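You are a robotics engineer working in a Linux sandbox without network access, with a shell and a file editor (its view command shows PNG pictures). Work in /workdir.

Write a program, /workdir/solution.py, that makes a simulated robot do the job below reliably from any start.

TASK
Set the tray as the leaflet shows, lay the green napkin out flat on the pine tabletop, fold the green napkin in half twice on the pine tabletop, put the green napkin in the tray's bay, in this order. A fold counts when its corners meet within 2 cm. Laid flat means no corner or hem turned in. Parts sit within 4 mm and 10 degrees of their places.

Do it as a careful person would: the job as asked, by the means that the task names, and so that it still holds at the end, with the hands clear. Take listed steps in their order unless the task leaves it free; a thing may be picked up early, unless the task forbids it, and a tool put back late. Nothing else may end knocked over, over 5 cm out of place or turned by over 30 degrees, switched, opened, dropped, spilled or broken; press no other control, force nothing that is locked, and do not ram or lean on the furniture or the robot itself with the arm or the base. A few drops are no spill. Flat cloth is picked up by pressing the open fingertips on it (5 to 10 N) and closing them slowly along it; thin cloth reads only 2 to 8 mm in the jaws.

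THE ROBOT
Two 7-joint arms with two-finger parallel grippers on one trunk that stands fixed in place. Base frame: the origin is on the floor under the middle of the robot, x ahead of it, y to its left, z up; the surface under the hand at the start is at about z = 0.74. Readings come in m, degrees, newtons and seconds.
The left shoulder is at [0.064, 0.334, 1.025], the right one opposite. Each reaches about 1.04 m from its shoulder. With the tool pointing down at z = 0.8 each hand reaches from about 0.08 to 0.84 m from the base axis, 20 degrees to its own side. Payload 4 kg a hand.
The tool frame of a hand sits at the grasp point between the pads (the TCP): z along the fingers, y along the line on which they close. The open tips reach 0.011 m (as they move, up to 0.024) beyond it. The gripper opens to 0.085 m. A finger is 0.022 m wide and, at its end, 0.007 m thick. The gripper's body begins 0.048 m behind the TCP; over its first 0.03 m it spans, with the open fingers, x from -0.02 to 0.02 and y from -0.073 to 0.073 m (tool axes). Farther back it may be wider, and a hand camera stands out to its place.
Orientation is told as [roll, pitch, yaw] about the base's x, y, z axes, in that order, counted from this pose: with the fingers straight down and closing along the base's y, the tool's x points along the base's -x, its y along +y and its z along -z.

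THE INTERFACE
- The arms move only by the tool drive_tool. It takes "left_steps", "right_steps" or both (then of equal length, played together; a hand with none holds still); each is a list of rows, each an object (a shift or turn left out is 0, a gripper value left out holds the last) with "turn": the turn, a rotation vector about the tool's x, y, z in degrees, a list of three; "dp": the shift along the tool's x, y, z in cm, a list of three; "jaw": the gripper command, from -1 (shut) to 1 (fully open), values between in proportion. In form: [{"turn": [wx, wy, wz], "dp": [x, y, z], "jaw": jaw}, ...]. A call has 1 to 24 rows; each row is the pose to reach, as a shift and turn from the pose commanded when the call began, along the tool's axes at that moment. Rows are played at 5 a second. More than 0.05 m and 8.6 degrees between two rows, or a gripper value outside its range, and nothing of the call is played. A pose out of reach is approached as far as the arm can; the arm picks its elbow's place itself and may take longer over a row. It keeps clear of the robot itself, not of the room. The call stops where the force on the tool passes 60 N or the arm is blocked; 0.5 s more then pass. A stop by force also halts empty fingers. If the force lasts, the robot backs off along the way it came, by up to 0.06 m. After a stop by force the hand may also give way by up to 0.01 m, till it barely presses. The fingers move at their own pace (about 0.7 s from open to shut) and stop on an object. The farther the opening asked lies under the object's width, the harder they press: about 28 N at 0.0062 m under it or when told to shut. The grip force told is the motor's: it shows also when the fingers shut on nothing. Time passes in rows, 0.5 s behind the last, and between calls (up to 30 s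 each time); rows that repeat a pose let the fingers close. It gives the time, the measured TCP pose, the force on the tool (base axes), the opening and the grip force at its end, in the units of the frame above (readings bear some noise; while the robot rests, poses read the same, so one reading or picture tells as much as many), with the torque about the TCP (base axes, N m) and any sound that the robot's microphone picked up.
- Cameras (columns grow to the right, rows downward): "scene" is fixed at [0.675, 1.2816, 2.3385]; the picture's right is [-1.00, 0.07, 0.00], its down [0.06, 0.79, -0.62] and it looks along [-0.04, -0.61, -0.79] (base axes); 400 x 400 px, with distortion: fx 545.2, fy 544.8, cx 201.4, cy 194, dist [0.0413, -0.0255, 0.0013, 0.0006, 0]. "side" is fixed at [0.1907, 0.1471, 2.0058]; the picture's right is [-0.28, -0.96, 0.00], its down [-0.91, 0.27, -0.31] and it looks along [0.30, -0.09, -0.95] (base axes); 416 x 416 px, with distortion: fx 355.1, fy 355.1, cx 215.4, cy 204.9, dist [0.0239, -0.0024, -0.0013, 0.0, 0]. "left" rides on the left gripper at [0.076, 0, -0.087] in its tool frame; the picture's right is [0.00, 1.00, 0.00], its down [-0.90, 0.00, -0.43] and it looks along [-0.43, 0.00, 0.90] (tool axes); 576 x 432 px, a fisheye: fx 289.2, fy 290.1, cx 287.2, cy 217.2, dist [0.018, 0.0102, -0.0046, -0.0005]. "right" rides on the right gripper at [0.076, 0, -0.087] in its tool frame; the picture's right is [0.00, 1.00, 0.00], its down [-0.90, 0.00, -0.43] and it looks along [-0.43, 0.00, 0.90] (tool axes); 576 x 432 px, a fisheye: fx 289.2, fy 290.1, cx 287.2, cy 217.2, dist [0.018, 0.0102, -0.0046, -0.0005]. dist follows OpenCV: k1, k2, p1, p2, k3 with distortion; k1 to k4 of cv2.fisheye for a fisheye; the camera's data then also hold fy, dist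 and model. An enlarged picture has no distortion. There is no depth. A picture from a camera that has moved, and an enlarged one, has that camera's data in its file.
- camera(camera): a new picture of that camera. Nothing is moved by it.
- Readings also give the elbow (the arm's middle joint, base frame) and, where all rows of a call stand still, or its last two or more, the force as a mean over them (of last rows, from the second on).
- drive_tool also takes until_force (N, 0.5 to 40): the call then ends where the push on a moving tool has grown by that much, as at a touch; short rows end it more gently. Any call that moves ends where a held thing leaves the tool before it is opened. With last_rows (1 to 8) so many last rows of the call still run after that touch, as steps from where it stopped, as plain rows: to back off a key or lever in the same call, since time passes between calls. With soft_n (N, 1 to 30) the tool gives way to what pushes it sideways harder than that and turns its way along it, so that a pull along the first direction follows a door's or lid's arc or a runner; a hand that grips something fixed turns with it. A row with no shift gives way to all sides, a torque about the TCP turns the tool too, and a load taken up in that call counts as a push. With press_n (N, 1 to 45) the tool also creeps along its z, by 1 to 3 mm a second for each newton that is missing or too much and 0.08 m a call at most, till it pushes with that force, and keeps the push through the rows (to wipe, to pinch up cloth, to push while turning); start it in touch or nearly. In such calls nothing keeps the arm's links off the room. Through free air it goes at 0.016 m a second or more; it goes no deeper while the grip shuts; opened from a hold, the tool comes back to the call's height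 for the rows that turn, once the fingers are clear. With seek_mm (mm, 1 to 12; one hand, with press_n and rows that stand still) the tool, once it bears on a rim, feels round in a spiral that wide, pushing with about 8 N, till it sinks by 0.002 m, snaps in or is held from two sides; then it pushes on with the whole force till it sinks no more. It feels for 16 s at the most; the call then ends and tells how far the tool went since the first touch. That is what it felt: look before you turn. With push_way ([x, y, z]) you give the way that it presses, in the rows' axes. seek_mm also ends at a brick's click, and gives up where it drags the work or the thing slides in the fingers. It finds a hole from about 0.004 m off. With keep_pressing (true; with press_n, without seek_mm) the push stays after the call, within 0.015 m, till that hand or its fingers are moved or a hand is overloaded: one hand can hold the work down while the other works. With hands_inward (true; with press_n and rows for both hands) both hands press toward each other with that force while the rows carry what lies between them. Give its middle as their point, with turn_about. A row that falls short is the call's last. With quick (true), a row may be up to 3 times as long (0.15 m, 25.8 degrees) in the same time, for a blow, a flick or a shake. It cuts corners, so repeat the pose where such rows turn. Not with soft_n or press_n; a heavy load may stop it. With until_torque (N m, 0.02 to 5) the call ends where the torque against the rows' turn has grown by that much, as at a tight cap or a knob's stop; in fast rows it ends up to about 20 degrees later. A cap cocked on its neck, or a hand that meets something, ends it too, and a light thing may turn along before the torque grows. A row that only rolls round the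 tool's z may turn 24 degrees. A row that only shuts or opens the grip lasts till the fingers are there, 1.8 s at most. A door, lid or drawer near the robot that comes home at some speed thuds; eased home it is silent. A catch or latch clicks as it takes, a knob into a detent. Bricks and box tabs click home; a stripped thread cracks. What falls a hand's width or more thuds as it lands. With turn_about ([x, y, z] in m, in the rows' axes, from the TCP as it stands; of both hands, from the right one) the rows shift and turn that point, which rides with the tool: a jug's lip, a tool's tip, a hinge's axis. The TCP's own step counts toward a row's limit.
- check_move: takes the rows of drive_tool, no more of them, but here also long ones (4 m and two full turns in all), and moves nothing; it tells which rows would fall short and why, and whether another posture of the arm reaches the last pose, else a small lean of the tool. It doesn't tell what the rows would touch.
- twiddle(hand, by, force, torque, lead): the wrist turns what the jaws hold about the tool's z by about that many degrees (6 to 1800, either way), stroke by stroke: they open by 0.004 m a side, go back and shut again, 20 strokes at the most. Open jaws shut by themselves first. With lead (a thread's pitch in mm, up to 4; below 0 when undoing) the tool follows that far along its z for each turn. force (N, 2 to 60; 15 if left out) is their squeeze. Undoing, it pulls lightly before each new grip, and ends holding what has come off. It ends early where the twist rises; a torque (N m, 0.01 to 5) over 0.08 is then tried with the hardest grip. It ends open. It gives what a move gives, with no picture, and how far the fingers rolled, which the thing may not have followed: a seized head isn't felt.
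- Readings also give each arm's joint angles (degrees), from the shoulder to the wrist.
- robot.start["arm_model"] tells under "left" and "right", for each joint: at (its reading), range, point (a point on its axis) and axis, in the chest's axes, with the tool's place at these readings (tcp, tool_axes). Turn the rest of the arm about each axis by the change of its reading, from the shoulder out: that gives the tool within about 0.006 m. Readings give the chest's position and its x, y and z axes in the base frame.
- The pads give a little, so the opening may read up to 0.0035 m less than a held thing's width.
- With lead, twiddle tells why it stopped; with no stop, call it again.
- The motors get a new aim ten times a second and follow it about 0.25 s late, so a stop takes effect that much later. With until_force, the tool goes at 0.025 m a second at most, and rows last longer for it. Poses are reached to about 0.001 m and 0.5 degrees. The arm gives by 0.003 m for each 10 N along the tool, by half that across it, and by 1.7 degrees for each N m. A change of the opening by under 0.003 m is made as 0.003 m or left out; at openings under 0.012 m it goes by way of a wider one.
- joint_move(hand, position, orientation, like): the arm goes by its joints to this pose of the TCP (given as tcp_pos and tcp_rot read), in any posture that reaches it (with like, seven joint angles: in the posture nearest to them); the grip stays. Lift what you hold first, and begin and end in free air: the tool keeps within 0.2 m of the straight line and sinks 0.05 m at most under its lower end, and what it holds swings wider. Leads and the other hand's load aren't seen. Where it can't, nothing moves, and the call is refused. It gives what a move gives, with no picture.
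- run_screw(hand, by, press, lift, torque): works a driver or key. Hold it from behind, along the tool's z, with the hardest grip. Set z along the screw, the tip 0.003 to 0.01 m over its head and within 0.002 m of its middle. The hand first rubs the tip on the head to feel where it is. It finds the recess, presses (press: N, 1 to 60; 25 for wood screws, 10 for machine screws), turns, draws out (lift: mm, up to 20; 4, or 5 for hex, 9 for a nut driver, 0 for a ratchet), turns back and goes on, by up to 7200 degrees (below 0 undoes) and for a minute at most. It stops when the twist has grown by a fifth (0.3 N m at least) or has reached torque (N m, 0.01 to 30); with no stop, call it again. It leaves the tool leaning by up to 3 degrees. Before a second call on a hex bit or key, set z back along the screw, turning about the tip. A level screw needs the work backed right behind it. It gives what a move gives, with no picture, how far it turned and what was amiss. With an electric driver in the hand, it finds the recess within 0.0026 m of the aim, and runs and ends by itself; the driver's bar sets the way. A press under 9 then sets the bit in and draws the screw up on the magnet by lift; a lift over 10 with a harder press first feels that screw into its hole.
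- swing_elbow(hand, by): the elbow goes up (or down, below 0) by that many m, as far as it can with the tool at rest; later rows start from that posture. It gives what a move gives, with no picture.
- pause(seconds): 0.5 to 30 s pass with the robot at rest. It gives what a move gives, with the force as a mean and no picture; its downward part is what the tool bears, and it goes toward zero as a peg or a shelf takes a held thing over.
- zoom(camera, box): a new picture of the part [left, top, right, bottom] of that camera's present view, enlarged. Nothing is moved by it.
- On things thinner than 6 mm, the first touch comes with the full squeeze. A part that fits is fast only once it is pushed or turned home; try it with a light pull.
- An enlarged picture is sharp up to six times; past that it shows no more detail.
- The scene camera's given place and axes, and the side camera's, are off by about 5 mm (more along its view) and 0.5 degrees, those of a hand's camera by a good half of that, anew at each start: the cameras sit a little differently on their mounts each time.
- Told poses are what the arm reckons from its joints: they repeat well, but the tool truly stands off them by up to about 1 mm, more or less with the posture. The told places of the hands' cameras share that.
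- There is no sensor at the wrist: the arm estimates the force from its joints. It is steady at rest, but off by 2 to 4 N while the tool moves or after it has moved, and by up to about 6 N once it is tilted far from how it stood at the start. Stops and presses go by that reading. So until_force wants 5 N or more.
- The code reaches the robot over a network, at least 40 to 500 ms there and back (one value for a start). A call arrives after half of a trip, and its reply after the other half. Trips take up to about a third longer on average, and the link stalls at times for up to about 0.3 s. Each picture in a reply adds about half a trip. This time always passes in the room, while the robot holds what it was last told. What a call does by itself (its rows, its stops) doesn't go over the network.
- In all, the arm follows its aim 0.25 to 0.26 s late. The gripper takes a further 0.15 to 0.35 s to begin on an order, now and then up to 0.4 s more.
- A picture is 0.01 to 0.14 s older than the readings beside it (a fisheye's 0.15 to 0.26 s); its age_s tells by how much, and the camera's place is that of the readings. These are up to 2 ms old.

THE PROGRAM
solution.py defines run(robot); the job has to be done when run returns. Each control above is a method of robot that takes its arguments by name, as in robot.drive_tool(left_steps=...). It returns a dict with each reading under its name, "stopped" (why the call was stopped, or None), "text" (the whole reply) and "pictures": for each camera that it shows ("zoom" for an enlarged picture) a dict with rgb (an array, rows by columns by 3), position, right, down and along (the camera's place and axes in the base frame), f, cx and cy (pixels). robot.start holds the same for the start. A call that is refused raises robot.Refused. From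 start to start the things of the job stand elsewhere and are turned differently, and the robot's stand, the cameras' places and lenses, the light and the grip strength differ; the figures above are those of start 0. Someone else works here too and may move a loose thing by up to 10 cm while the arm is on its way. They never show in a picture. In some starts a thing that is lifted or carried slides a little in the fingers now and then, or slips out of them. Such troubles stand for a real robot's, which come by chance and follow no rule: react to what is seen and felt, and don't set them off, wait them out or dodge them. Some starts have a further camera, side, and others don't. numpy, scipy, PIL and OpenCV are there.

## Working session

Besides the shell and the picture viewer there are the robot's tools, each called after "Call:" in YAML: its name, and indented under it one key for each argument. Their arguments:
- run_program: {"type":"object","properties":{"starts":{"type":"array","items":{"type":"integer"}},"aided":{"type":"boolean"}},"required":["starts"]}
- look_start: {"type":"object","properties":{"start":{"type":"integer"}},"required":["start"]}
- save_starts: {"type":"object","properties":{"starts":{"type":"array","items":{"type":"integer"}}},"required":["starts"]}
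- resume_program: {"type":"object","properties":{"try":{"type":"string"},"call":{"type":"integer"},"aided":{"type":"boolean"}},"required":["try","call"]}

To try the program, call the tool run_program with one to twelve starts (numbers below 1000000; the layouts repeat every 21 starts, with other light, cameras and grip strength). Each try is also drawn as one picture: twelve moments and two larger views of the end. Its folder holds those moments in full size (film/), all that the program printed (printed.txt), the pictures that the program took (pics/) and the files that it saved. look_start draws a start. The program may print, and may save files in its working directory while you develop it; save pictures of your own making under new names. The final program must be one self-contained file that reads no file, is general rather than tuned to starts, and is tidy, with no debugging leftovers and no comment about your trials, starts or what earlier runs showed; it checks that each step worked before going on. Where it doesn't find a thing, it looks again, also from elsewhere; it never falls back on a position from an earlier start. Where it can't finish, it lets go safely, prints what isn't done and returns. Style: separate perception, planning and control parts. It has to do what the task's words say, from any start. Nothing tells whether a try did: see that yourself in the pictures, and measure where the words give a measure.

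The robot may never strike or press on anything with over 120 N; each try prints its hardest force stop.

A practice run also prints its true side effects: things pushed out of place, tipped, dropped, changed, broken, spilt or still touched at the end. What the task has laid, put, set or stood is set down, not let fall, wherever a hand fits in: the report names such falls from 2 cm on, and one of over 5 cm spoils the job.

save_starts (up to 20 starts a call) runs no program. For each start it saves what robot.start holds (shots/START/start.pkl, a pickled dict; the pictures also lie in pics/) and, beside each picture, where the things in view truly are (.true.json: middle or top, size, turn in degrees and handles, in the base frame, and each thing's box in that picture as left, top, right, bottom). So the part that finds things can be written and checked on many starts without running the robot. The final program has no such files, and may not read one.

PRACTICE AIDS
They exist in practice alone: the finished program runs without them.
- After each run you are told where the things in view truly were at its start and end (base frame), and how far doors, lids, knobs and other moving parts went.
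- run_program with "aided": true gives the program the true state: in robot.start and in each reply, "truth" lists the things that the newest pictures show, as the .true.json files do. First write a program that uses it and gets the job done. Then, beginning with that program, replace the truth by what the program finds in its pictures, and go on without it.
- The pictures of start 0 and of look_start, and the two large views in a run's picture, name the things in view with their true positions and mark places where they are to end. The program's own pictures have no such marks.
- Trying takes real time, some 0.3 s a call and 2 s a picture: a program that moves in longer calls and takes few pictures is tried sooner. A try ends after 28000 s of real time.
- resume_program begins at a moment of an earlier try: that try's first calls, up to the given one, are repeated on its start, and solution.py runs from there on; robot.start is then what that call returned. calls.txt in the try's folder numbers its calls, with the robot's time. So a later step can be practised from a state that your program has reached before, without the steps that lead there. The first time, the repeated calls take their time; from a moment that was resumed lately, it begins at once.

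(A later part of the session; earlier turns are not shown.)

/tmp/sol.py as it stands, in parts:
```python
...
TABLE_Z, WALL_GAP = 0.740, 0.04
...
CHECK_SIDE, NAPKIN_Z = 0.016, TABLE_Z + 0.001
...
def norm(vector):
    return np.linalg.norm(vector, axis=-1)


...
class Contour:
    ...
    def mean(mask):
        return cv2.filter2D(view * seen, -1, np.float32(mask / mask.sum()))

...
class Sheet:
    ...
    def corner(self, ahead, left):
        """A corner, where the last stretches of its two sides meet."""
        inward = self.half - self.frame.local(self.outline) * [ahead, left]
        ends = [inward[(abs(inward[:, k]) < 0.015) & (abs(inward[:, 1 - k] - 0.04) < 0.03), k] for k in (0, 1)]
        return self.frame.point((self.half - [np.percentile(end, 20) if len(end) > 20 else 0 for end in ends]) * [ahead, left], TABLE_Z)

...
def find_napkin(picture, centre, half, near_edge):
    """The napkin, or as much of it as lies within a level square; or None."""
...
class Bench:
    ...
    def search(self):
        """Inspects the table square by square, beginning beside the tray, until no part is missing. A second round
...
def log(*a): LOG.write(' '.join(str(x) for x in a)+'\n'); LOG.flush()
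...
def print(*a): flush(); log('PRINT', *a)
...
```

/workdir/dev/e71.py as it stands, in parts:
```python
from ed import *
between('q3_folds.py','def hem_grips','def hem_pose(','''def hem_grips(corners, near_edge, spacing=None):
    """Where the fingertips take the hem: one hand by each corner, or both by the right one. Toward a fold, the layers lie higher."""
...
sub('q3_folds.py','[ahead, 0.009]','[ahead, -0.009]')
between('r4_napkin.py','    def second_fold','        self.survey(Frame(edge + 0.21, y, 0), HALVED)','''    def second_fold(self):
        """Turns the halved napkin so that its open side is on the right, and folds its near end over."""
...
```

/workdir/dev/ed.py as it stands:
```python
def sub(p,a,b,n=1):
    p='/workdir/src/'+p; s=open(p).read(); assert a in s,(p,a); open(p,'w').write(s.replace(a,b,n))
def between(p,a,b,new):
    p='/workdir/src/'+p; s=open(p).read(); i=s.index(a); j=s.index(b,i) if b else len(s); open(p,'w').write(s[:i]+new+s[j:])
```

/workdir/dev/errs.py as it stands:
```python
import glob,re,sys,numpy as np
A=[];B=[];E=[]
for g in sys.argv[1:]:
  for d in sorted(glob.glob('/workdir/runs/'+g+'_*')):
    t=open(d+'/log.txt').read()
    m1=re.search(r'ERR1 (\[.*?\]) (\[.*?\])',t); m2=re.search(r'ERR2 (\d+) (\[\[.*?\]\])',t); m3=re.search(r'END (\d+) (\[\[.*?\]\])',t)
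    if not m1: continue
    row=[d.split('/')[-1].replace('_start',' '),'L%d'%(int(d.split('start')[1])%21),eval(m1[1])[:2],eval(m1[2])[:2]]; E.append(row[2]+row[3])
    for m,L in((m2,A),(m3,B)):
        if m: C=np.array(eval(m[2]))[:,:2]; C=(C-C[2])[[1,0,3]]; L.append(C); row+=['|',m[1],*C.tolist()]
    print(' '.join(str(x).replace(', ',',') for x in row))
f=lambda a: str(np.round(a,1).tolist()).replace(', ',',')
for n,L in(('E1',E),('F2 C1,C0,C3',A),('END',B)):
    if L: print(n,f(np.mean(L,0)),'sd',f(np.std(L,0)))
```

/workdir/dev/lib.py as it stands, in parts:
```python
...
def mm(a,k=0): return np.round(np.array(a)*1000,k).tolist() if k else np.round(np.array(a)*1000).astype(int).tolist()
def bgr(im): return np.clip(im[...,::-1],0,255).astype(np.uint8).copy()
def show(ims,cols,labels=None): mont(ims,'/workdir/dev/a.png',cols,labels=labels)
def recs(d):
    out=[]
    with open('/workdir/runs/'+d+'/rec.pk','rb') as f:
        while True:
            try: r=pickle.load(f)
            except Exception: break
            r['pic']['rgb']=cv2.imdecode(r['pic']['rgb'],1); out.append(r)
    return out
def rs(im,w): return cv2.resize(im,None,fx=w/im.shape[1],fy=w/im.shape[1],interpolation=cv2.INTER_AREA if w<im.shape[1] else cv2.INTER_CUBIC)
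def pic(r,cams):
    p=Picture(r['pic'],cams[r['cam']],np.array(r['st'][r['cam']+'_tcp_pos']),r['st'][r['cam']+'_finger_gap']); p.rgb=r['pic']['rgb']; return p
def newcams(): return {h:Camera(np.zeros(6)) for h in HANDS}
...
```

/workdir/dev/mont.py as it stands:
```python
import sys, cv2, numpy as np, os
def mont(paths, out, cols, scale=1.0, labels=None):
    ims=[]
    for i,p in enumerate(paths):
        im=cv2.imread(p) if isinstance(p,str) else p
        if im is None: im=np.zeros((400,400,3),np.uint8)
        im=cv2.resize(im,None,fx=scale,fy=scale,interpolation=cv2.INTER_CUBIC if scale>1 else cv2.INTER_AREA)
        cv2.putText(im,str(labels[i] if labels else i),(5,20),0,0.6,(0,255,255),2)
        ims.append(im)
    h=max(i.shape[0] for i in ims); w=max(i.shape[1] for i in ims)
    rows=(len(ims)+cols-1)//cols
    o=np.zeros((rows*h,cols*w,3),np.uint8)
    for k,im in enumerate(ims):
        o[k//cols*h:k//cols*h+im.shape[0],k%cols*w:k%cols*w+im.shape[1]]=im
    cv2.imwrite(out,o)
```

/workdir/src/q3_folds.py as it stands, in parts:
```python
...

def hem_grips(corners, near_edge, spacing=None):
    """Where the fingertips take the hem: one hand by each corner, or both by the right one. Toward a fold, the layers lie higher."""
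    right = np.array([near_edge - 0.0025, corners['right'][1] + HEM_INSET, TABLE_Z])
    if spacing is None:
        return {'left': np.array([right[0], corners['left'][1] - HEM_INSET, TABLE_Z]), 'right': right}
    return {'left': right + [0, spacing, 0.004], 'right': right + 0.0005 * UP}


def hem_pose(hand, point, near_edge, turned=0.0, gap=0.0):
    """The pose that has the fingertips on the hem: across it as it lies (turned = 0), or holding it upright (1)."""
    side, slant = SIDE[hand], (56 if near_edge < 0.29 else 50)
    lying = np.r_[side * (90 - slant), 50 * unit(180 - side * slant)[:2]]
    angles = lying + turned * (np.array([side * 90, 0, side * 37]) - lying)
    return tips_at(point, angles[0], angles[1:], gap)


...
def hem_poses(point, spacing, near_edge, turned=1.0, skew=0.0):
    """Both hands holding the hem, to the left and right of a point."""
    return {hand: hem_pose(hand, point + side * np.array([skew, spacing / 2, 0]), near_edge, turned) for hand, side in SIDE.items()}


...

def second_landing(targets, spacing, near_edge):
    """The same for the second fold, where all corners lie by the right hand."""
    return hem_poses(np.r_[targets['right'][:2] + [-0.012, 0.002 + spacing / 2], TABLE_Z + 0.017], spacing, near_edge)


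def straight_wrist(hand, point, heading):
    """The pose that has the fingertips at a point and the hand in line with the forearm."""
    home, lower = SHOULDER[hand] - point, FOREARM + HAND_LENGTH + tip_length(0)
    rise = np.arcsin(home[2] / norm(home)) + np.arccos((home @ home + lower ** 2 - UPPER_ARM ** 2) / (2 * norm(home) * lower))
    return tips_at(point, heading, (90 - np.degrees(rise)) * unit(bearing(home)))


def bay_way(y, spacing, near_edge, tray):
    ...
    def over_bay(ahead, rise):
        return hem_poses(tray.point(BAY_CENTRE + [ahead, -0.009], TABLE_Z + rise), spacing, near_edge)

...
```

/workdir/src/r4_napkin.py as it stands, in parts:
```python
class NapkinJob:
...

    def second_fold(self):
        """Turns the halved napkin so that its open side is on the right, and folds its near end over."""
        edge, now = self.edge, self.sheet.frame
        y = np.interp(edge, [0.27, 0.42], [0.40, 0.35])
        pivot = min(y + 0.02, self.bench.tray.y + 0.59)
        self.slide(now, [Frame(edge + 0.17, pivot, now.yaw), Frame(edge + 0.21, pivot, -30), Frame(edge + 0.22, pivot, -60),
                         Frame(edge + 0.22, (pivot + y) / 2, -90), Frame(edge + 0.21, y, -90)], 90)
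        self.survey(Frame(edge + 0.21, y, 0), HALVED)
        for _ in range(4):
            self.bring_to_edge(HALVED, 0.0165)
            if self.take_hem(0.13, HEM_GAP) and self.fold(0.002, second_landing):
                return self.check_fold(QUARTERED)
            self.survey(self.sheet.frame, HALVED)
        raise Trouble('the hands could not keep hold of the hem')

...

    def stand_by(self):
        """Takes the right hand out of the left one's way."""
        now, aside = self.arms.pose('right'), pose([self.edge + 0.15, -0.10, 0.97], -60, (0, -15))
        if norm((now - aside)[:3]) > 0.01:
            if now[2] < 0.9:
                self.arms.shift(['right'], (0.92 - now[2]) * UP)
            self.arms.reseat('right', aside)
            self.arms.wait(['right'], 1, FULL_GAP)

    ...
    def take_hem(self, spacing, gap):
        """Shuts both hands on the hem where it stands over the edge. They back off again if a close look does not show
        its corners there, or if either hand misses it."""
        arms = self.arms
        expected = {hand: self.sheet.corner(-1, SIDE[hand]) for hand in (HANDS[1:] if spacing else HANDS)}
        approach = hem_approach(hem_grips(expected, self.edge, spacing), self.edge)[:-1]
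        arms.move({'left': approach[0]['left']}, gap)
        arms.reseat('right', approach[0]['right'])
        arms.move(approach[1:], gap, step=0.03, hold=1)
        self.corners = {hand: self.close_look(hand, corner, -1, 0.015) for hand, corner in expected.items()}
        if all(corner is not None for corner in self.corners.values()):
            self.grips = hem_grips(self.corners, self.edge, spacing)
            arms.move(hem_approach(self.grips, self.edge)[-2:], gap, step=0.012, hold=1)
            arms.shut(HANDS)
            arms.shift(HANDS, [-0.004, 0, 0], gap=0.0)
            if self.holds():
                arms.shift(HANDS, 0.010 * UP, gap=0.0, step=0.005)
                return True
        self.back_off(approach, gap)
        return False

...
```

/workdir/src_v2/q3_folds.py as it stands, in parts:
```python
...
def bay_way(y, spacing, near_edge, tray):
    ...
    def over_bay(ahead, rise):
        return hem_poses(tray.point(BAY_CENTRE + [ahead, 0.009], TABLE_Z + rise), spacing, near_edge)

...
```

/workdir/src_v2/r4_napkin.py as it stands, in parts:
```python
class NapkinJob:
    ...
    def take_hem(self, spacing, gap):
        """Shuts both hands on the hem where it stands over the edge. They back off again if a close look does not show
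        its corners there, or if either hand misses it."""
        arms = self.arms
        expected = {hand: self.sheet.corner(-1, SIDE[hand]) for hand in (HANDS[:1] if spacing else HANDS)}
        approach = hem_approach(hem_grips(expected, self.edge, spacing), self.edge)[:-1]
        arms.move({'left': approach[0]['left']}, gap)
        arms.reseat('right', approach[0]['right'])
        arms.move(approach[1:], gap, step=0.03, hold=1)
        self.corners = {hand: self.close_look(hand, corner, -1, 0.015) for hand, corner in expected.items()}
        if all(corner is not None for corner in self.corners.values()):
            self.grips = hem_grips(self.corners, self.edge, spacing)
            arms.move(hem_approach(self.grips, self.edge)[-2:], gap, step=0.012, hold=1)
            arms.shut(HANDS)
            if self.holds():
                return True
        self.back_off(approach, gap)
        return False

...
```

```bash
cd /workdir; python dev/errs.py 046; for s in 2141 2142 2144 2150; do grep -v -E '^(start|E.* lay_flat|lay_flat|first_fold|  stop|end|PRINT)' runs/046_start$s/log.txt | sed 's/, /,/g' | cut -c1-520; done; cd dev; python - <<'EOF'
from lib import *
ims=[];lab=[]
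for s in (2141,2142,2143,2144,2146,2147):
    R=recs('046_start%d'%s); i=[k for k,r in enumerate(R) if r['tag']=='near'][1]
    for k in (i+1,i+2): ims.append(rs(bgr(R[k]['pic']['rgb'])[20:300,130:450],250)); lab.append('%d %s'%(s,k))
show(ims,6,lab)
EOF
```

```text
046 2141 L20 [-3,1] [11,-6] | 29 [3,10] [-21,-6] [-2,13] | 142 [17,-13] [2,15] [54,124]
046 2142 L0 [-8,0] [5,-5]
046 2143 L1 [-3,-3] [2,-11]
046 2144 L2 [-2,-5] [3,-14] | 67 [66,1] [40,-8] [38,0] | 178 [-102,-146] [-107,-121] [-56,-33]
046 2145 L3 [-1,1] [7,-4] | 24 [3,9] [-13,-9] [-11,-6] | 26 [10,-6] [-8,13] [-9,11]
046 2146 L4 [-3,-1] [3,-8]
046 2147 L5 [-3,1] [6,-5] | 15 [3,7] [0,-8] [3,-2] | 18 [9,-6] [-6,-2] [-9,-3]
046 2148 L6 [-7,5] [7,-4] | 23 [11,8] [-6,4] [7,23] | 123 [7,-12] [3,2] [61,98]
046 2149 L7 [9,7] [6,-10] | 182 [-81,157] [5,6] [7,-2] | 149 [105,95] [4,-5] [-5,-6]
046 2150 L8 [-3,-3] [4,-3] | 20 [13,-4] [3,-10] [1,-5]
046 2152 L10 [-6,4] [3,-4] | 11 [3,0] [-5,-8] [0,1] | 13 [1,-3] [-7,5] [-10,4]
046 2154 L12 [-8,0] [5,-4] | 17 [2,7] [3,-10] [4,0] | 19 [12,-10] [-8,-8] [-8,-7]
E1 [-3.2,0.6,5.2,-6.5] sd [4.3,3.3,2.4,3.3]
F2 C1,C0,C3 [[2.6,21.7],[0.7,-5.4],[5.2,2.4]] sd [[35.3,48.1],[16.0,5.7],[12.7,8.9]]
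END [[7.4,-12.6],[-15.9,-12.6],[2.2,23.5]] sd [[52.0,60.8],[34.8,41.7],[35.5,52.3]]
second_fold k15 | S [210,389] 18.0 [315,178] rag 9 ov [-27,-89] | S [153,343] 3.8 [330,177] rag 14 ov [18,11] cnr -3 F -3 -1 hem [2.0,1.5]  cnr 248 J 6 -55 42 E60 | S [171,332] -2.5 [177,181] rag 11 ov [-86,-79] ERR2 29 [[-16,-10],[8,6],[5,-4],[3,9]] t241 n98
put_in_bay k20 | S [148,412] 1.0 [181,178] rag 10 ov [-49,-60] T [0.2,-0.3] 0.1 | S [80,407] -3.2 [180,178] rag 11 ov [10,14] | S [77,409] -2.0 [179,179] rag 11 ov [15,16] cnr -7 F -1 -2 hem [2.0,2.0]  J 22 -72 55 T [0.0,0.3] 0.0 END 142 [[-16,-17],[-1,-45],[-18,-32],[36,92]] [7,4] [171,172] 0.77 t344 n142
second_fold k16 | S [223,379] 6.0 [322,178] rag 28 ov [-45,-70] | S [157,371] 9.5 [347,177] rag 9 ov [27,3] | S [156,358] 8.0 [340,174] rag 11 ov [25,10] | S [154,349] 6.0 [341,174] rag 10 ov [24,13] | S [153,345] 5.2 [341,174] rag 9 ov [24,15] | S [153,343] 5.2 [341,174] rag 10 ov [24,14] | S [154,339] 5.8 [341,174] rag 9 ov [24,13] TROUBLE the napkin could not be brought to the table's edge
second_fold k16 | S [221,347] 5.8 [318,175] rag 29 ov [-46,-68] | S [156,340] 10.2 [335,176] rag 11 ov [25,0] | S [153,326] 8.5 [329,173] rag 15 ov [23,6] | S [152,316] 7.0 [326,173] rag 10 ov [21,6] | S [151,307] 4.5 [323,173] rag 11 ov [17,11] cnr -13 F -2 -2 hem [1.9,1.9]  cnr 230 J -10 -29 47 | S [164,323] -1.0 [187,177] rag 22 ov [-72,-69] ERR2 67 [[4,-6],[30,3],[-36,2],[2,2]] t245 n124
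put_in_bay k24 | S [145,369] 0.5 [177,187] rag 22 ov [-45,-57] T [-0.0,-0.2] 0.2 | S [78,361] -4.5 [173,187] rag 21 ov [10,17] | S [74,362] -3.8 [174,188] rag 22 ov [15,19] cnr -18 F 0 -3 hem [2.9,1.7]  J -4 -58 41 T [0.2,-0.7] 0.1 END 178 [[-41,-46],[-36,-71],[66,75],[10,42]] [-1,13] [163,178] 0.794 t329 n168
second_fold k17 | S [221,362] 5.2 [328,175] rag 24 ov [-36,-65] | S [164,343] 6.2 [343,173] rag 9 ov [19,-5] | S [155,328] 3.0 [335,172] rag 10 ov [18,9] | S [154,323] 2.5 [331,172] rag 13 ov [15,14] cnr -21 F -11 -5 hem [1.7,2.4]  cnr 242 J -2 -44 42 | S [161,320] -2.5 [181,176] rag 12 ov [-75,-68] ERR2 20 [[-1,-5],[9,1],[-4,5],[-3,0]] t269 n124
put_in_bay k24 | S [149,388] 1.5 [175,180] rag 12 ov [-50,-64] T [0.0,-0.3] 0.1 | S [77,380] -2.2 [172,180] rag 12 ov [10,14] | S [73,381] -1.0 [172,180] rag 13 ov [15,15] NOCORNER hem [50.4,49.9] MISS | S [74,382] -1.0 [171,181] rag 14 ov [15,14] NOCORNER hem [50.4,49.9] MISS | S [74,381] -0.2 [172,181] rag 13 ov [18,14] NOCORNER hem [50.4,49.9] MISS | S [73,381] -1.0 [171,180] rag 14 ov [17,15] NOCORNER hem [50.4,49.9] MISS | S [73,381] -0.2 [172,180] rag 13 ov [17,14] TROUBLE the hands could not take the folded 
```

View /workdir/dev/a.png

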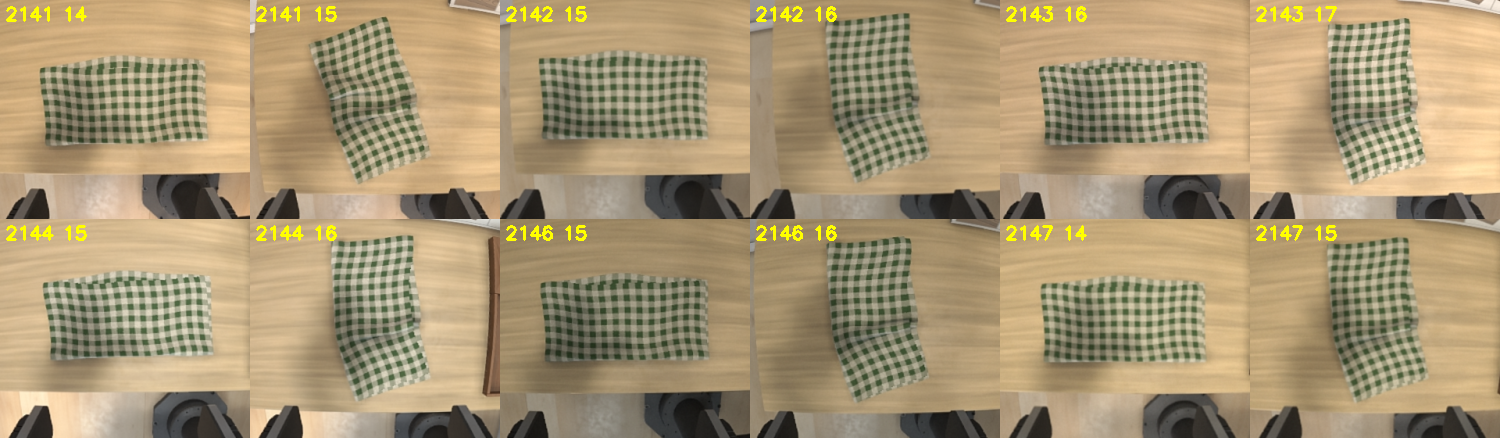

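```bash
cd /workdir/dev; python - <<'EOF'
from lib import *
ims=[];lab=[]
for s in (2141,2148,2149,2150,2147,2152):
    R=recs('046_start%d'%s); i=[k for k,r in enumerate(R) if r['tag']=='hem']; n=[k for k,r in enumerate(R) if r['tag']=='near']
    for k in (max(k for k in i if k<n[-1]), min(k for k in i if k>n[-1])):
        o=[t for t in R[k]['truth'] if t['name']=='green napkin'][0]; C=np.array(o['own_corners']); e=[t for t in R[k]['truth'] if t['name']=='pine tabletop']
        ex=e[0]['centre'][0]-.3195 if e else 0
        print(s,k,[ (j,mm(c-[ex,C[1,1],.74])) for j,c in enumerate(C) if c[0]<C[:,0].min()+.05])
        ims.append(rs(bgr(R[k]['pic']['rgb'])[110:330,160:400],250)); lab.append('%d %s'%(s,k))
show(ims,6,lab)
EOF
for s in 2145 2147 2148 2149 2152 2154; do echo $s $(grep -E '^second_fold|^\| S' ../runs/046_start$s/log.txt | tail -1 | grep -o '| S[^|]*' | head -1); done
```

```text
2145 | S [222, 344] 7.0 [319, 175] rag 27 ov [-39, -74]
2147 | S [219, 345] 7.5 [321, 176] rag 26 ov [-35, -71]
2148 | S [222, 365] 2.8 [316, 178] rag 31 ov [-51, -65]
2149 | S [223, 385] 4.5 [317, 183] rag 22 ov [-45, -69]
2152 | S [220, 400] 9.5 [320, 175] rag 27 ov [-41, -76]
2154 | S [219, 389] 3.8 [337, 176] rag 17 ov [-32, -57]Traceback (most recent call last):
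  File "<stdin>", line 7, in <module>
KeyError: 'centre'
```

View /workdir/dev/a.png

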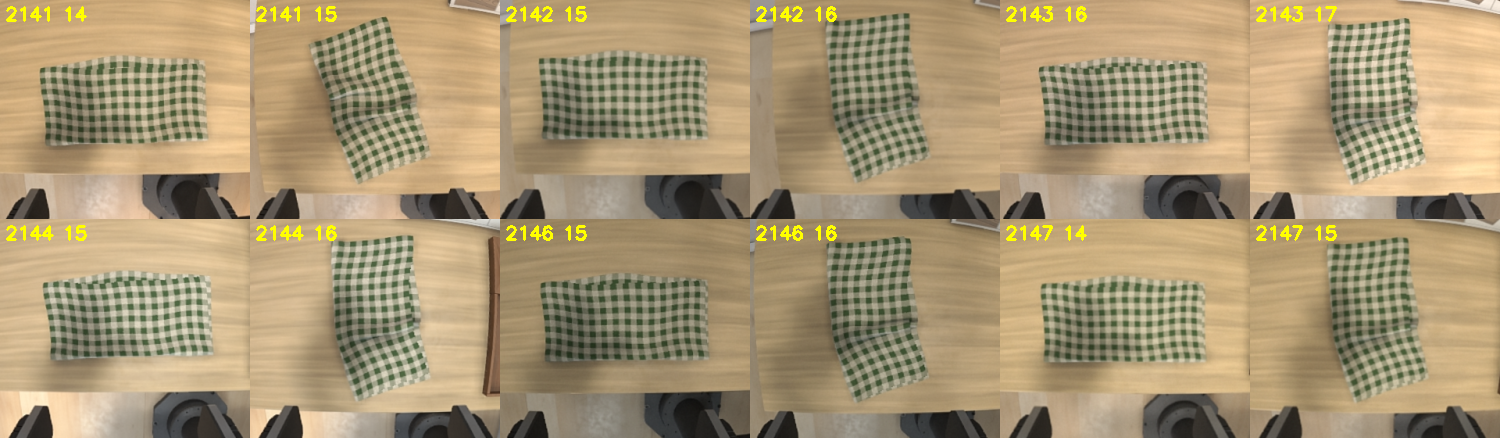

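```bash
cd /workdir/dev; cat > t72.py <<'EOF'
from lib import *
import re
ims=[];lab=[]
for s in sys.argv[2:]:
    d='%s_start%s'%(sys.argv[1],s); R=recs(d); i=[k for k,r in enumerate(R) if r['tag']=='hem']; n=[k for k,r in enumerate(R) if r['tag']=='near']
    m=re.search(r'tray \[(\d+),.*edges \[(-\d+)',open('/workdir/runs/'+d+'/log.txt').read()); ex=(int(m[1])+int(m[2]))/1000
    for k in (max(k for k in i if k<n[-1]), min(k for k in i if k>n[-1])):
        o=[t for t in R[k]['truth'] if t['name']=='green napkin'][0]; C=np.array(o['own_corners'])
        print(s,k,*[ 'C%d%s'%(j,str(mm(c-[ex,C[1,1],.74])).replace(' ','')) for j,c in enumerate(C) if c[0]<C[:,0].min()+.05])
        ims.append(rs(bgr(R[k]['pic']['rgb'])[110:330,160:400],250)); lab.append('%s %s'%(s,k))
show(ims,6,lab)
EOF
python t72.py 046 2141 2148 2149 2150 2147 2152
```

```text
2141 17 C1[3,0,2] C2[-13,-5,0]
2141 24 C0[-15,23,-2] C1[2,0,1] C2[-11,4,-1] C3[4,4,1]
2148 25 C1[-13,0,0] C2[-14,-8,-3]
2148 32 C0[-7,16,-1] C1[-1,0,0] C2[-14,12,-1] C3[12,6,1]
2149 18 C1[13,0,2] C2[-3,-5,1]
2149 24 C0[-4,-96,1] C2[-12,-91,1] C3[-11,-99,-2]
2150 21 C1[-18,0,-6] C2[-21,-3,-10]
2150 28 C0[-14,9,-1] C1[-8,0,4] C2[-5,14,17] C3[-10,10,-1]
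2147 20 C1[-5,0,2] C2[-10,-6,0]
2147 27 C0[-14,3,-1] C1[1,0,3] C2[-7,4,2] C3[-8,1,0]
2152 18 C1[-12,0,1] C2[-16,-3,-3]
2152 25 C0[-14,7,1] C1[-6,0,2] C2[-7,3,4] C3[-6,3,0]
```

View /workdir/dev/a.png

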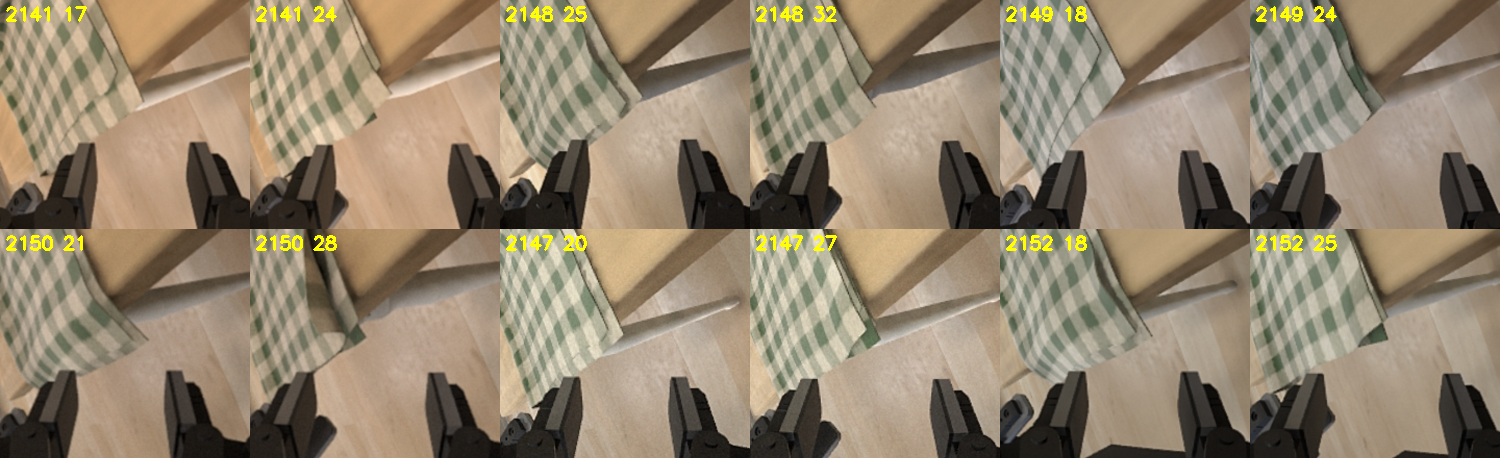

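```bash
cd /workdir/dev; cat > t73.py <<'EOF'
from lib import *
import glob
np.set_printoptions(precision=1,suppress=True,linewidth=200)
def C(r):
    o=[t for t in r['truth'] if t['name']=='green napkin']; return np.array(o[0]['own_corners'])*1000 if o else None
rows=[]
for g in sys.argv[1:]:
  for d in sorted(glob.glob('/workdir/runs/'+g+'_*')):
    R=recs(d.split('/')[-1]); n=[k for k,r in enumerate(R) if r['tag']=='near']
    if len(n)!=3 or int(d.split('start')[1])%21==7: continue
    rot=lambda c,q:(c@Rot.from_euler('z',q,degrees=True).as_matrix().T)
    h=[k for k,r in enumerate(R) if r['tag']=='hem' and k>n[2]][0]
    st=[rot(C(R[n[1]+1]),90),C(R[n[1]+2]),C(R[n[2]-1]),C(R[n[2]]),C(R[n[2]+1]),rot(C(R[n[2]+2]),-90),rot(C(R[h]),-90),rot(C(R[-1]),-90)]
    rows.append([np.r_[c[0]-c[3],(c[1]-c[2])[:2],((c[0]+c[3]-c[1]-c[2])/2)[:2]] for c in st])
rows=np.array(rows); print(len(rows),'C0-C3 xyz, C1-C2 xy, mid')
for j,nm in enumerate(['fold1','twist','edge','mid','fold2','twist2','edge2','end']):
    print('%-7s'%nm,rows[:,j].mean(0),'sd',rows[:,j].std(0),'step sd',(rows[:,j]-rows[:,max(j-1,0)]).std(0))
EOF
python t73.py 043 044
```

```text
21 C0-C3 xyz, C1-C2 xy, mid
fold1   [   1.8    3.3    0.6   -5.5   -6.3 -348.7   -7.6] sd [5.2 3.4 0.7 5.2 6.1 1.3 7.5] step sd [0. 0. 0. 0. 0. 0. 0.]
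twist   [   1.6    3.6    0.6   -5.5   -5.  -332.3   27.4] sd [ 5.1  3.2  0.5  4.7  7.4 74.4 72.2] step sd [ 1.3  0.8  0.5  3.9  2.8 74.2 70.8]
edge    [   1.5    3.4    1.4   -6.2   -5.8 -348.1    6.1] sd [5.3 3.4 0.6 4.9 6.1 1.9 5.1] step sd [ 1.3  0.9  0.8  3.7  2.6 74.3 72.4]
mid     [  0.5   5.3  -0.4  -6.8  -5.5 -59.8   0.7] sd [0.5 3.4 4.4 4.3 5.4 4.1 5.8] step sd [5.  1.5 4.9 1.3 1.4 4.  5.2]
fold2   [ 4.   8.4 -1.4 -6.6 -5.3  1.3  2.6] sd [5.2 3.7 2.1 4.4 5.3 4.2 3.5] step sd [5.5 2.5 5.7 0.6 0.6 6.5 6.7]
twist2  [ 4.7  7.6 -1.3 -6.9 -5.3  0.9  3. ] sd [5.3 3.8 1.7 4.  5.3 4.3 3.6] step sd [0.5 0.7 0.7 0.6 0.6 0.5 0.7]
edge2   [ 4.5  7.  -1.9 -6.5 -5.4  0.7  3.4] sd [5.3 3.3 1.9 4.3 5.  4.3 3.5] step sd [0.6 0.8 1.  0.7 0.6 0.3 0.5]
end     [ 5.8  4.9 -1.2 -3.5 -8.2 -0.3  0.6] sd [5.  3.7 0.9 5.  4.9 4.3 4. ] step sd [1.4 1.9 2.1 1.6 2.2 1.3 2.5]
```

```bash
cd /workdir; cp -r src src_mirror; cd dev; cat > e72.py <<'EOF'
from ed import *
old3,old4=open('../src_v2/q3_folds.py').read(),open('../src_v2/r4_napkin.py').read()
cut=lambda s,a,b: s[s.index(a):s.index(b)]
between('q3_folds.py','def hem_grips','def hem_pose(',cut(old3,'def hem_grips','def hem_pose('))
between('q3_folds.py','def second_landing','def straight_wrist','''def second_landing(targets, spacing, near_edge):
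    """The same for the second fold, where all corners lie by the left hand."""
    return hem_poses(np.r_[targets['left'][:2] + [-0.0110, 0.003 - spacing / 2], TABLE_Z + 0.017], spacing, near_edge)


''')
sub('q3_folds.py','[ahead, -0.009]','[ahead, 0.009]')
between('r4_napkin.py','    def second_fold','    def stand_by',cut(old4,'    def second_fold','    def stand_by'))
sub('r4_napkin.py','HANDS[1:] if spacing','HANDS[:1] if spacing')
EOF
python e72.py; cd ..; diff src src_v2 | grep '^[<>]' | wc -l
cd dev; python - <<'EOF'
from lib import *
import glob,re
for d in sorted(glob.glob('/workdir/runs/04[46]_*')):
    t=open(d+'/log.txt').read(); s=int(d.split('start')[1])
    if s%21 in (7,1,8,16,19): print(s,s%21,re.sub(', ',',',re.search(r'lay_flat k.*',t)[0])[:300], re.findall(r' T \[.*?\] \S+',t)[:1])
ims=[];lab=[]
for d in ('046_start2149','043_start2128'):
    R=recs(d); i=[k for k,r in enumerate(R) if r['tag']=='survey'][:3]
    for k in i: ims.append(rs(bgr(R[k]['pic']['rgb'])[10:340,110:500],330)); lab.append('%s %s'%(d[-4:],k))
show(ims,3,lab)
EOF
```

```text
30
2129 8 lay_flat k7 E34 | S [183,111] -26.8 [350,350] rag 36 ov [-96,51] | S [214,297] 2.8 [344,349] rag 14 ov [-22,-45] t89 n33 [' T [0.4, -0.5] 0.1']
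2137 16 lay_flat k7 | S [216,228] -13.5 [350,351] rag 18 ov [-74,-3] | S [183,350] 0.5 [346,348] rag 11 ov [2,-6] | S [208,351] -1.2 [350,347] rag 14 ov [-23,-26] t106 n46 [' T [0.6, -1.1] -0.0']
2140 19 lay_flat k7 | S [230,239] -20.5 [350,350] rag 17 ov [-114,-3] | S [189,353] 0.5 [347,347] rag 14 ov [-2,-12] | S [206,351] 0.2 [349,347] rag 13 ov [-18,-28] t98 n46 [' T [0.6, -1.3] -0.0']
2143 1 lay_flat k7 | S [243,214] -13.5 [348,352] rag 27 ov [-101,-31] | S [187,354] 2.0 [348,348] rag 12 ov [3,-16] | S [207,352] 0.2 [348,348] rag 14 ov [-21,-29] t101 n46 []
2149 7 lay_flat k7 | S [203,247] 12.2 [347,347] rag 11 ov [14,-63] | S [211,347] 0.5 [327,347] rag 20 ov [-35,-43] t81 n35 [' T [4.0, -0.1] -2.6']
2150 8 lay_flat k7 E35 | S [184,111] -27.2 [351,348] rag 38 ov [-96,52] | S [215,293] 4.0 [341,347] rag 12 ov [-23,-51] | S [188,300] 0.2 [345,346] rag 12 ov [-4,-9] t101 n42 [' T [0.0, -0.3] 0.1']
```

View /workdir/dev/a.png

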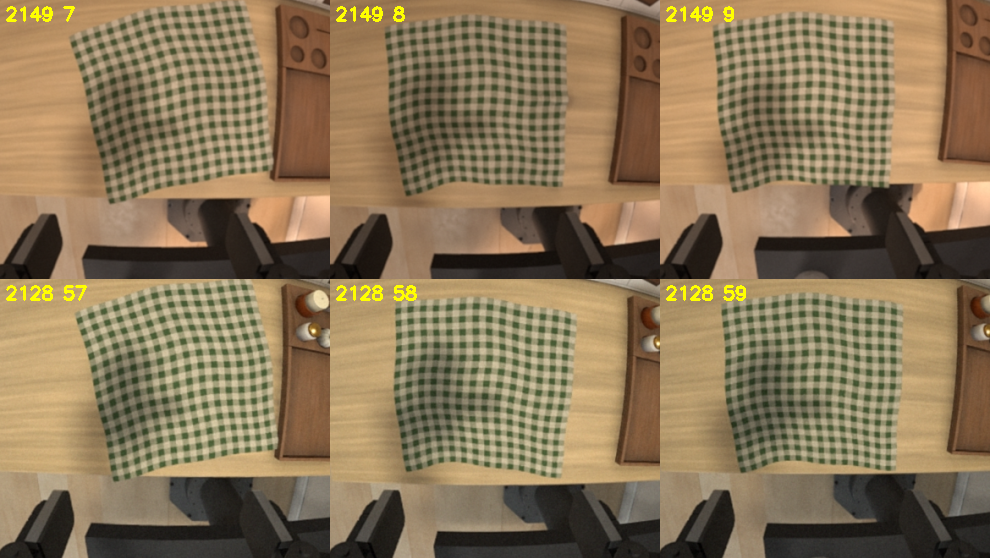

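```bash
cd /workdir/dev; cat lib.py | head -40; cat > t74.py <<'EOF'
from lib import *
import glob,re
np.set_printoptions(precision=1,suppress=True,linewidth=200)
A=[]
for d in sorted(glob.glob('/workdir/runs/04[346]_*')):
    R=recs(d.split('/')[-1]); m=re.search(r'tray \[(\d+),.*edges \[(-\d+)',open(d+'/log.txt').read()); ex=(int(m[1])+int(m[2]))/1000
    S=[r for r in R if r['tag']=='survey']
    for j,r in enumerate(S[1:3]):
        C=np.array([t for t in r['truth'] if t['name']=='green napkin'][0]['own_corners'])
        if np.ptp(C[:,0])<.3: continue
        sh=find_napkin(pic(r),np.r_[C.mean(0)[:2],NAPKIN_Z],.355,ex); P=np.array([sh.corner(*s) for s in ((-1,1),(-1,-1),(1,-1),(1,1))])
        L=norm((P-np.roll(P,-1,0))[:,:2])*1e3; T=norm(C-np.roll(C,-1,0))*1e3
        if T.min()<343 or L.min()<341: print(d[-13:],int(d.split('start')[1])%21,j,L,T)
        else: A.append(np.r_[L,T])
print(len(A),np.mean(A,0),np.std(A,0),np.min(A,0))
EOF
python t74.py
```

```text
import glob,json,pickle,sys,os
sys.path.insert(0,'/workdir/dev')
for _f in sorted(glob.glob('/workdir/src/[pq]*.py')): exec(compile(open(_f).read(),_f,'exec'))
from mont import mont
np.set_printoptions(precision=4, suppress=True, linewidth=200, legacy='1.25')
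def loadpic(f):
    d=json.load(open(f[:-4]+'.json')); d['rgb']=cv2.imread(f)[:,:,::-1].copy(); return d
def mm(a,k=0): return np.round(np.array(a)*1000,k).tolist() if k else np.round(np.array(a)*1000).astype(int).tolist()
def bgr(im): return np.clip(im[...,::-1],0,255).astype(np.uint8).copy()
def show(ims,cols,labels=None): mont(ims,'/workdir/dev/a.png',cols,labels=labels)
def recs(d):
    out=[]
    with open('/workdir/runs/'+d+'/rec.pk','rb') as f:
        while True:
            try: r=pickle.load(f)
            except Exception: break
            r['pic']['rgb']=cv2.imdecode(r['pic']['rgb'],1); out.append(r)
    return out
def rs(im,w): return cv2.resize(im,None,fx=w/im.shape[1],fy=w/im.shape[1],interpolation=cv2.INTER_AREA if w<im.shape[1] else cv2.INTER_CUBIC)
def pic(r,cams):
    p=Picture(r['pic'],cams[r['cam']],np.array(r['st'][r['cam']+'_tcp_pos']),r['st'][r['cam']+'_finger_gap']); p.rgb=r['pic']['rgb']; return p
def newcams(): return {h:Camera(np.zeros(6)) for h in HANDS}
def draw(p,contours=(),reach=0.002,k=1,mask=True):
    im=bgr(p.rgb)
    if mask: im[p.clear==0]=im[p.clear==0]*[1,1,0.6]+[40,0,0]
    im=cv2.resize(im,None,fx=k,fy=k,interpolation=cv2.INTER_CUBIC)
    for c in contours:
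        o,f,s=c.trace(reach)
        for u,oo,ff,ss in zip(p.project(c.points),o,f,s):
            if ss: cv2.circle(im,tuple(np.round(((u+.5)*k-.5)*8).astype(int).tolist()),8,(0,255,0) if ff>.25 and abs(oo)<.0008 else (0,0,255),-1,cv2.LINE_AA,3)
    return im
def ttray(r):
    for o in r['truth']:
        if o['name']=="tray's bay": return Frame(o['top'][0]+.061,o['top'][1],0)
KINDS={k.name:k for k in (CUP,CANDLE,CARD,WHITE_PUMPKIN,ORANGE_PUMPKIN,SALT,PEPPER)}
ABB={k.name.split()[-2][:4]+k.name.split()[-1][:3]:k for k in KINDS.values()}
def calib(R):
    C=newcams(); ps=[pic(r,C) for r in R[:6]]; g,sup=fit_tray(ps,ttray(R[0]),0.008,C['right']); ps=[pic(r,C) for r in R[:6]+[r for r in R if r['tag'].startswith('aim')][:1]]; g,sup=fit_tray(ps,g,0.003,C['right']); return C,g
def truth_part(r,kind,near=None):
    os_=[o for o in r['truth'] if o['name']==kind.name]Traceback (most recent call last):
  File "/workdir/dev/t74.py", line 11, in <module>
    sh=find_napkin(pic(r),np.r_[C.mean(0)[:2],NAPKIN_Z],.355,ex); P=np.array([sh.corner(*s) for s in ((-1,1),(-1,-1),(1,-1),(1,1))])
                   ~~~^^^
TypeError: pic() missing 1 required positional argument: 'cams'
```

```bash
cd /workdir/dev; cat >> lib.py <<'EOF'
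def rpic(r):
    C=newcams()
    for h,(m,t) in r['mount'].items(): C[h].mount=m.copy(); C[h].table_tint=t
    return pic(r,C)
EOF
sed -i 's/find_napkin(pic(r)/find_napkin(rpic(r)/' t74.py; python t74.py
```

```text
043_start2110 10 0 [354.4 354.7 355.5 347.9] [354.1 351.1 353.  339.1]
043_start2116 16 0 [352.5 358.4 352.2 354.7] [353.2 347.1 335.1 350.5]
043_start2118 18 0 [353.7 344.  353.4 353.5] [354.  338.3 353.3 350.3]
043_start2119 19 0 [352.6 355.3 352.9 356.3] [352.9 343.4 330.9 351. ]
043_start2128 7 0 [349.4 338.6 353.1 338.6] [326.3 337.4 353.7 344.2]
043_start2128 7 1 [334.3 342.7 353.  342.8] [326.1 340.  354.  347.2]
044_start2131 10 0 [354.8 355.5 355.7 363.4] [354.2 350.2 353.  338.2]
044_start2134 13 0 [353.2 354.6 354.7 347.7] [353.5 351.6 354.1 340.5]
044_start2137 16 0 [352.  355.4 350.8 353.4] [353.  347.1 335.1 351.5]
044_start2138 17 0 [352.  342.5 352.8 353.7] [353.9 336.3 353.2 350.2]
044_start2140 19 0 [352.5 355.6 352.  355.6] [352.9 343.4 330.9 351. ]
046_start2143 1 0 [353.3 355.9 359.2 365. ] [353.8 347.8 314.6 350.9]
046_start2148 6 0 [352.9 354.  352.3 361. ] [353.6 350.6 353.1 338.7]
046_start2149 7 0 [337.9 332.1 352.9 339.6] [327.4 331.  353.  348.2]
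046_start2149 7 1 [334.1 340.2 352.9 345.5] [327.2 339.  354.  347.1]
046_start2152 10 0 [352.5 354.  354.4 345.2] [353.  351.  353.1 339. ]
56 [352.9 352.2 353.9 353.1 353.  347.7 352.7 348.4] [1.5 1.7 1.7 1.8 1.2 1.9 1.8 1.9] [349.1 348.  347.9 349.5 350.1 343.1 345.1 344. ]
```

```bash
cd /workdir/dev; python - <<'EOF'
from lib import *
import glob,re
A=[]
for d in sorted(glob.glob('/workdir/runs/04[346]_*')):
    R=recs(d.split('/')[-1]); n=[k for k,r in enumerate(R) if r['tag']=='near']
    if not n: continue
    r=R[n[0]]; sp=r['st']['left_tcp_pos'][1]-r['st']['right_tcp_pos'][1]-2*.0147; C=np.array([t for t in r['truth'] if t['name']=='green napkin'][0]['own_corners'])
    row=[sp*1e3,norm(C[0]-C[1])*1e3,r['st']['left_force'][1],r['st']['right_force'][1]]
    if int(d.split('start')[1])%21==7: print(d[-4:],np.round(row,1),re.findall(r'cnr \S+ \[\S+',open(d+'/log.txt').read())[:4])
    else: A.append(row)
A=np.array(A); print(np.sort(A[:,0]).round()); print(A.mean(0),A.std(0)); print(np.corrcoef(A.T).round(2))
EOF
```

```text
2128 [294.6 323.2   0.    0.9] ['cnr -13 [1,6]', 'cnr -19 [3,5]', 'cnr -10 [1,5]', 'cnr 236 [-1,-1]']
2149 [293.  328.1   1.    1.2] ['cnr -17 [1,2]', 'cnr -10 [2,3]', 'cnr 245 [-1,0]', 'cnr 258 [5,0]']
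[315. 315. 315. 316. 316. 316. 316. 318. 318. 318. 318. 318. 318. 318. 318. 318. 318. 319. 319. 319. 319. 319. 319. 319. 319. 320. 320. 320. 320. 321. 322. 322.]
[318.2781 349.0876  -2.8125   2.5687] [1.767  3.9504 1.5076 1.932 ]
[[ 1.   -0.11  0.07 -0.13]
 [-0.11  1.   -0.3   0.6 ]
 [ 0.07 -0.3   1.   -0.31]
 [-0.13  0.6  -0.31  1.  ]]
```

```bash
cd /workdir/dev; cat > t75.py <<'EOF'
from lib import *
import glob,re
np.set_printoptions(precision=2,suppress=True,linewidth=200)
def C(r):
    o=[t for t in r['truth'] if t['name']=='green napkin']; return np.array(o[0]['own_corners'])*1000 if o else None
X=[];Y=[];Z=[]
for g in sys.argv[1:]:
  for d in sorted(glob.glob('/workdir/runs/'+g+'_*')):
    R=recs(d.split('/')[-1]); n=[k for k,r in enumerate(R) if r['tag']=='near']
    if len(n)!=3: continue
    m=re.search(r'tray \[(\d+),.*edges \[(-\d+)',open(d+'/log.txt').read()); ex=(int(m[1])+int(m[2]))/1000
    a,b,c=C(R[n[2]-1]),C(R[n[2]]),C(R[n[2]+1])
    pn=find_napkin(rpic(R[n[2]-1]),np.r_[a[[0,3]].mean(0)[:2]/1e3,NAPKIN_Z],.09,ex).corner(-1,1)*1e3
    pf=find_napkin(rpic(R[n[2]]),np.r_[b[[1,2]].mean(0)[:2]/1e3,NAPKIN_Z],.09,ex).corner(1,1)*1e3
    en,ef=(pn-a[[0,3]].mean(0))[:2],(pf-b[[1,2]].mean(0))[:2]
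    off={'043':(-11.5,6),'044':(-10,3)}.get(g,(-11,3))
    cen=((c[0]+c[3]-c[1]-c[2])/2)[:2]-off
    pred=np.array([ef[0]+en[0],ef[1]-en[1]])
    mv=(c[[1,2]].mean(0)-b[[1,2]].mean(0))[:2]
    print(d[-4:],'near stag',(a[0]-a[3])[:2].round(),'perc',en.round(),'far stag',(b[1]-b[2])[:2].round(),'perc',ef.round(),'cen',cen.round(),'rest',(cen-pred).round(),'farmove',mv.round(),'ov %.0f'%(ex*1e3-a[[0,3],0].mean()), 'z',(a[[0,3],2]-740).round())
    X.append(np.r_[en,ef,pred,cen,cen-pred,mv])
X=np.array(X); print(X.mean(0)); print(X.std(0))
EOF
python t75.py 043 044 | sed 's/\. / /g; s/\.\]/]/g; s/  */ /g'
```

```text
2104 near stag [9 9] perc [-6 2] far stag [ 0 -6] perc [1 4] cen [13 2] rest [18 -1] farmove [0 0] ov 14 z [ 1 -1]
2110 near stag [-4 4] perc [-8 0] far stag [-16 2] perc [11 -4] cen [18 -6] rest [14 -2] farmove [ 4 -2] ov 8 z [1 0]
2111 near stag [-5 2] perc [-9 -1] far stag [-8 -8] perc [4 4] cen [ 4 -2] rest [ 9 -7] farmove [6 0] ov 14 z [1 0]
2114 near stag [1 6] perc [-3 -2] far stag [-7 -1] perc [6 1] cen [12 -1] rest [ 9 -5] farmove [ 6 -1] ov 16 z [ 0 -1]
2115 near stag [4 5] perc [-4 -1] far stag [-5 -2] perc [3 1] cen [ 6 -2] rest [ 7 -4] farmove [ 9 -0] ov 14 z [ 1 -1]
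2116 near stag [-2 6] perc [-4 3] far stag [-10 -3] perc [6 1] cen [17 -6] rest [15 -4] farmove [ 4 -2] ov 14 z [-1 -2]
2117 near stag [-4 1] perc [-7 -2] far stag [-15 2] perc [ 9 -1] cen [16 -4] rest [14 -5] farmove [2 0] ov 10 z [1 0]
2118 near stag [-3 3] perc [-4 2] far stag [-7 -4] perc [4 3] cen [12 -2] rest [12 -3] farmove [1 2] ov 12 z [1 0]
2119 near stag [0 1] perc [-5 3] far stag [-6 -4] perc [2 1] cen [ 8 -4] rest [11 -3] farmove [2 1] ov 17 z [-1 -2]
2120 near stag [8 3] perc [-4 3] far stag [-6 -6] perc [3 5] cen [ 8 -2] rest [10 -3] farmove [8 0] ov 13 z [ 2 -1]
2128 near stag [12 -4] perc [-10 2] far stag [-8 -3] perc [3 1] cen [-0 -1] rest [6 0] farmove [12 -1] ov 10 z [ 1 -1]
2129 near stag [13 9] perc [-8 3] far stag [ 4 -19] perc [5 8] cen [9 0] rest [13 -4] farmove [ 3 -1] ov 10 z [ 1 -1]
2131 near stag [ 6 -2] perc [-3 3] far stag [-5 -8] perc [-1 4] cen [14 1] rest [17 0] farmove [ 6 -4] ov 9 z [ 1 -1]
2132 near stag [-4 4] perc [-4 -4] far stag [-10 4] perc [ 8 -2] cen [14 0] rest [10 -2] farmove [10 -5] ov 13 z [1 0]
2133 near stag [8 9] perc [-3 0] far stag [-3 -8] perc [4 4] cen [14 6] rest [14 2] farmove [1 0] ov 13 z [ 1 -1]
2134 near stag [-4 -2] perc [-7 -1] far stag [-9 1] perc [4 1] cen [8 0] rest [11 -1] farmove [ 7 -1] ov 12 z [1 0]
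2135 near stag [ 1 -2] perc [-4 2] far stag [-9 -9] perc [6 4] cen [17 -1] rest [15 -3] farmove [ 2 -0] ov 12 z [1 0]
2136 near stag [0 4] perc [-4 2] far stag [-6 -7] perc [ 3 -0] cen [16 -7] rest [17 -5] farmove [ 2 -0] ov 13 z [ 0 -1]
2137 near stag [4 3] perc [-4 2] far stag [ -7 -14] perc [4 7] cen [11 0] rest [11 -5] farmove [ 6 -1] ov 13 z [ 1 -1]
2138 near stag [-4 -1] perc [-6 1] far stag [-9 -9] perc [7 1] cen [ 18 -10] rest [ 17 -10] farmove [4 0] ov 10 z [1 0]
2139 near stag [8 5] perc [-3 1] far stag [ -3 -11] perc [2 5] cen [12 2] rest [13 -2] farmove [ 6 -1] ov 12 z [ 1 -1]
2140 near stag [0 5] perc [-6 -1] far stag [-5 -5] perc [2 3] cen [ 8 -4] rest [12 -8] farmove [ 6 -1] ov 14 z [ 0 -1]
[-5.27 0.77 4.32 2.34 -0.95 1.57 11.45 -1.77 12.4 -3.34 4.82 -0.84]
[1.98 1.97 2.69 2.78 2.89 2.52 4.69 3.51 3.23 2.79 3 1.46]
```

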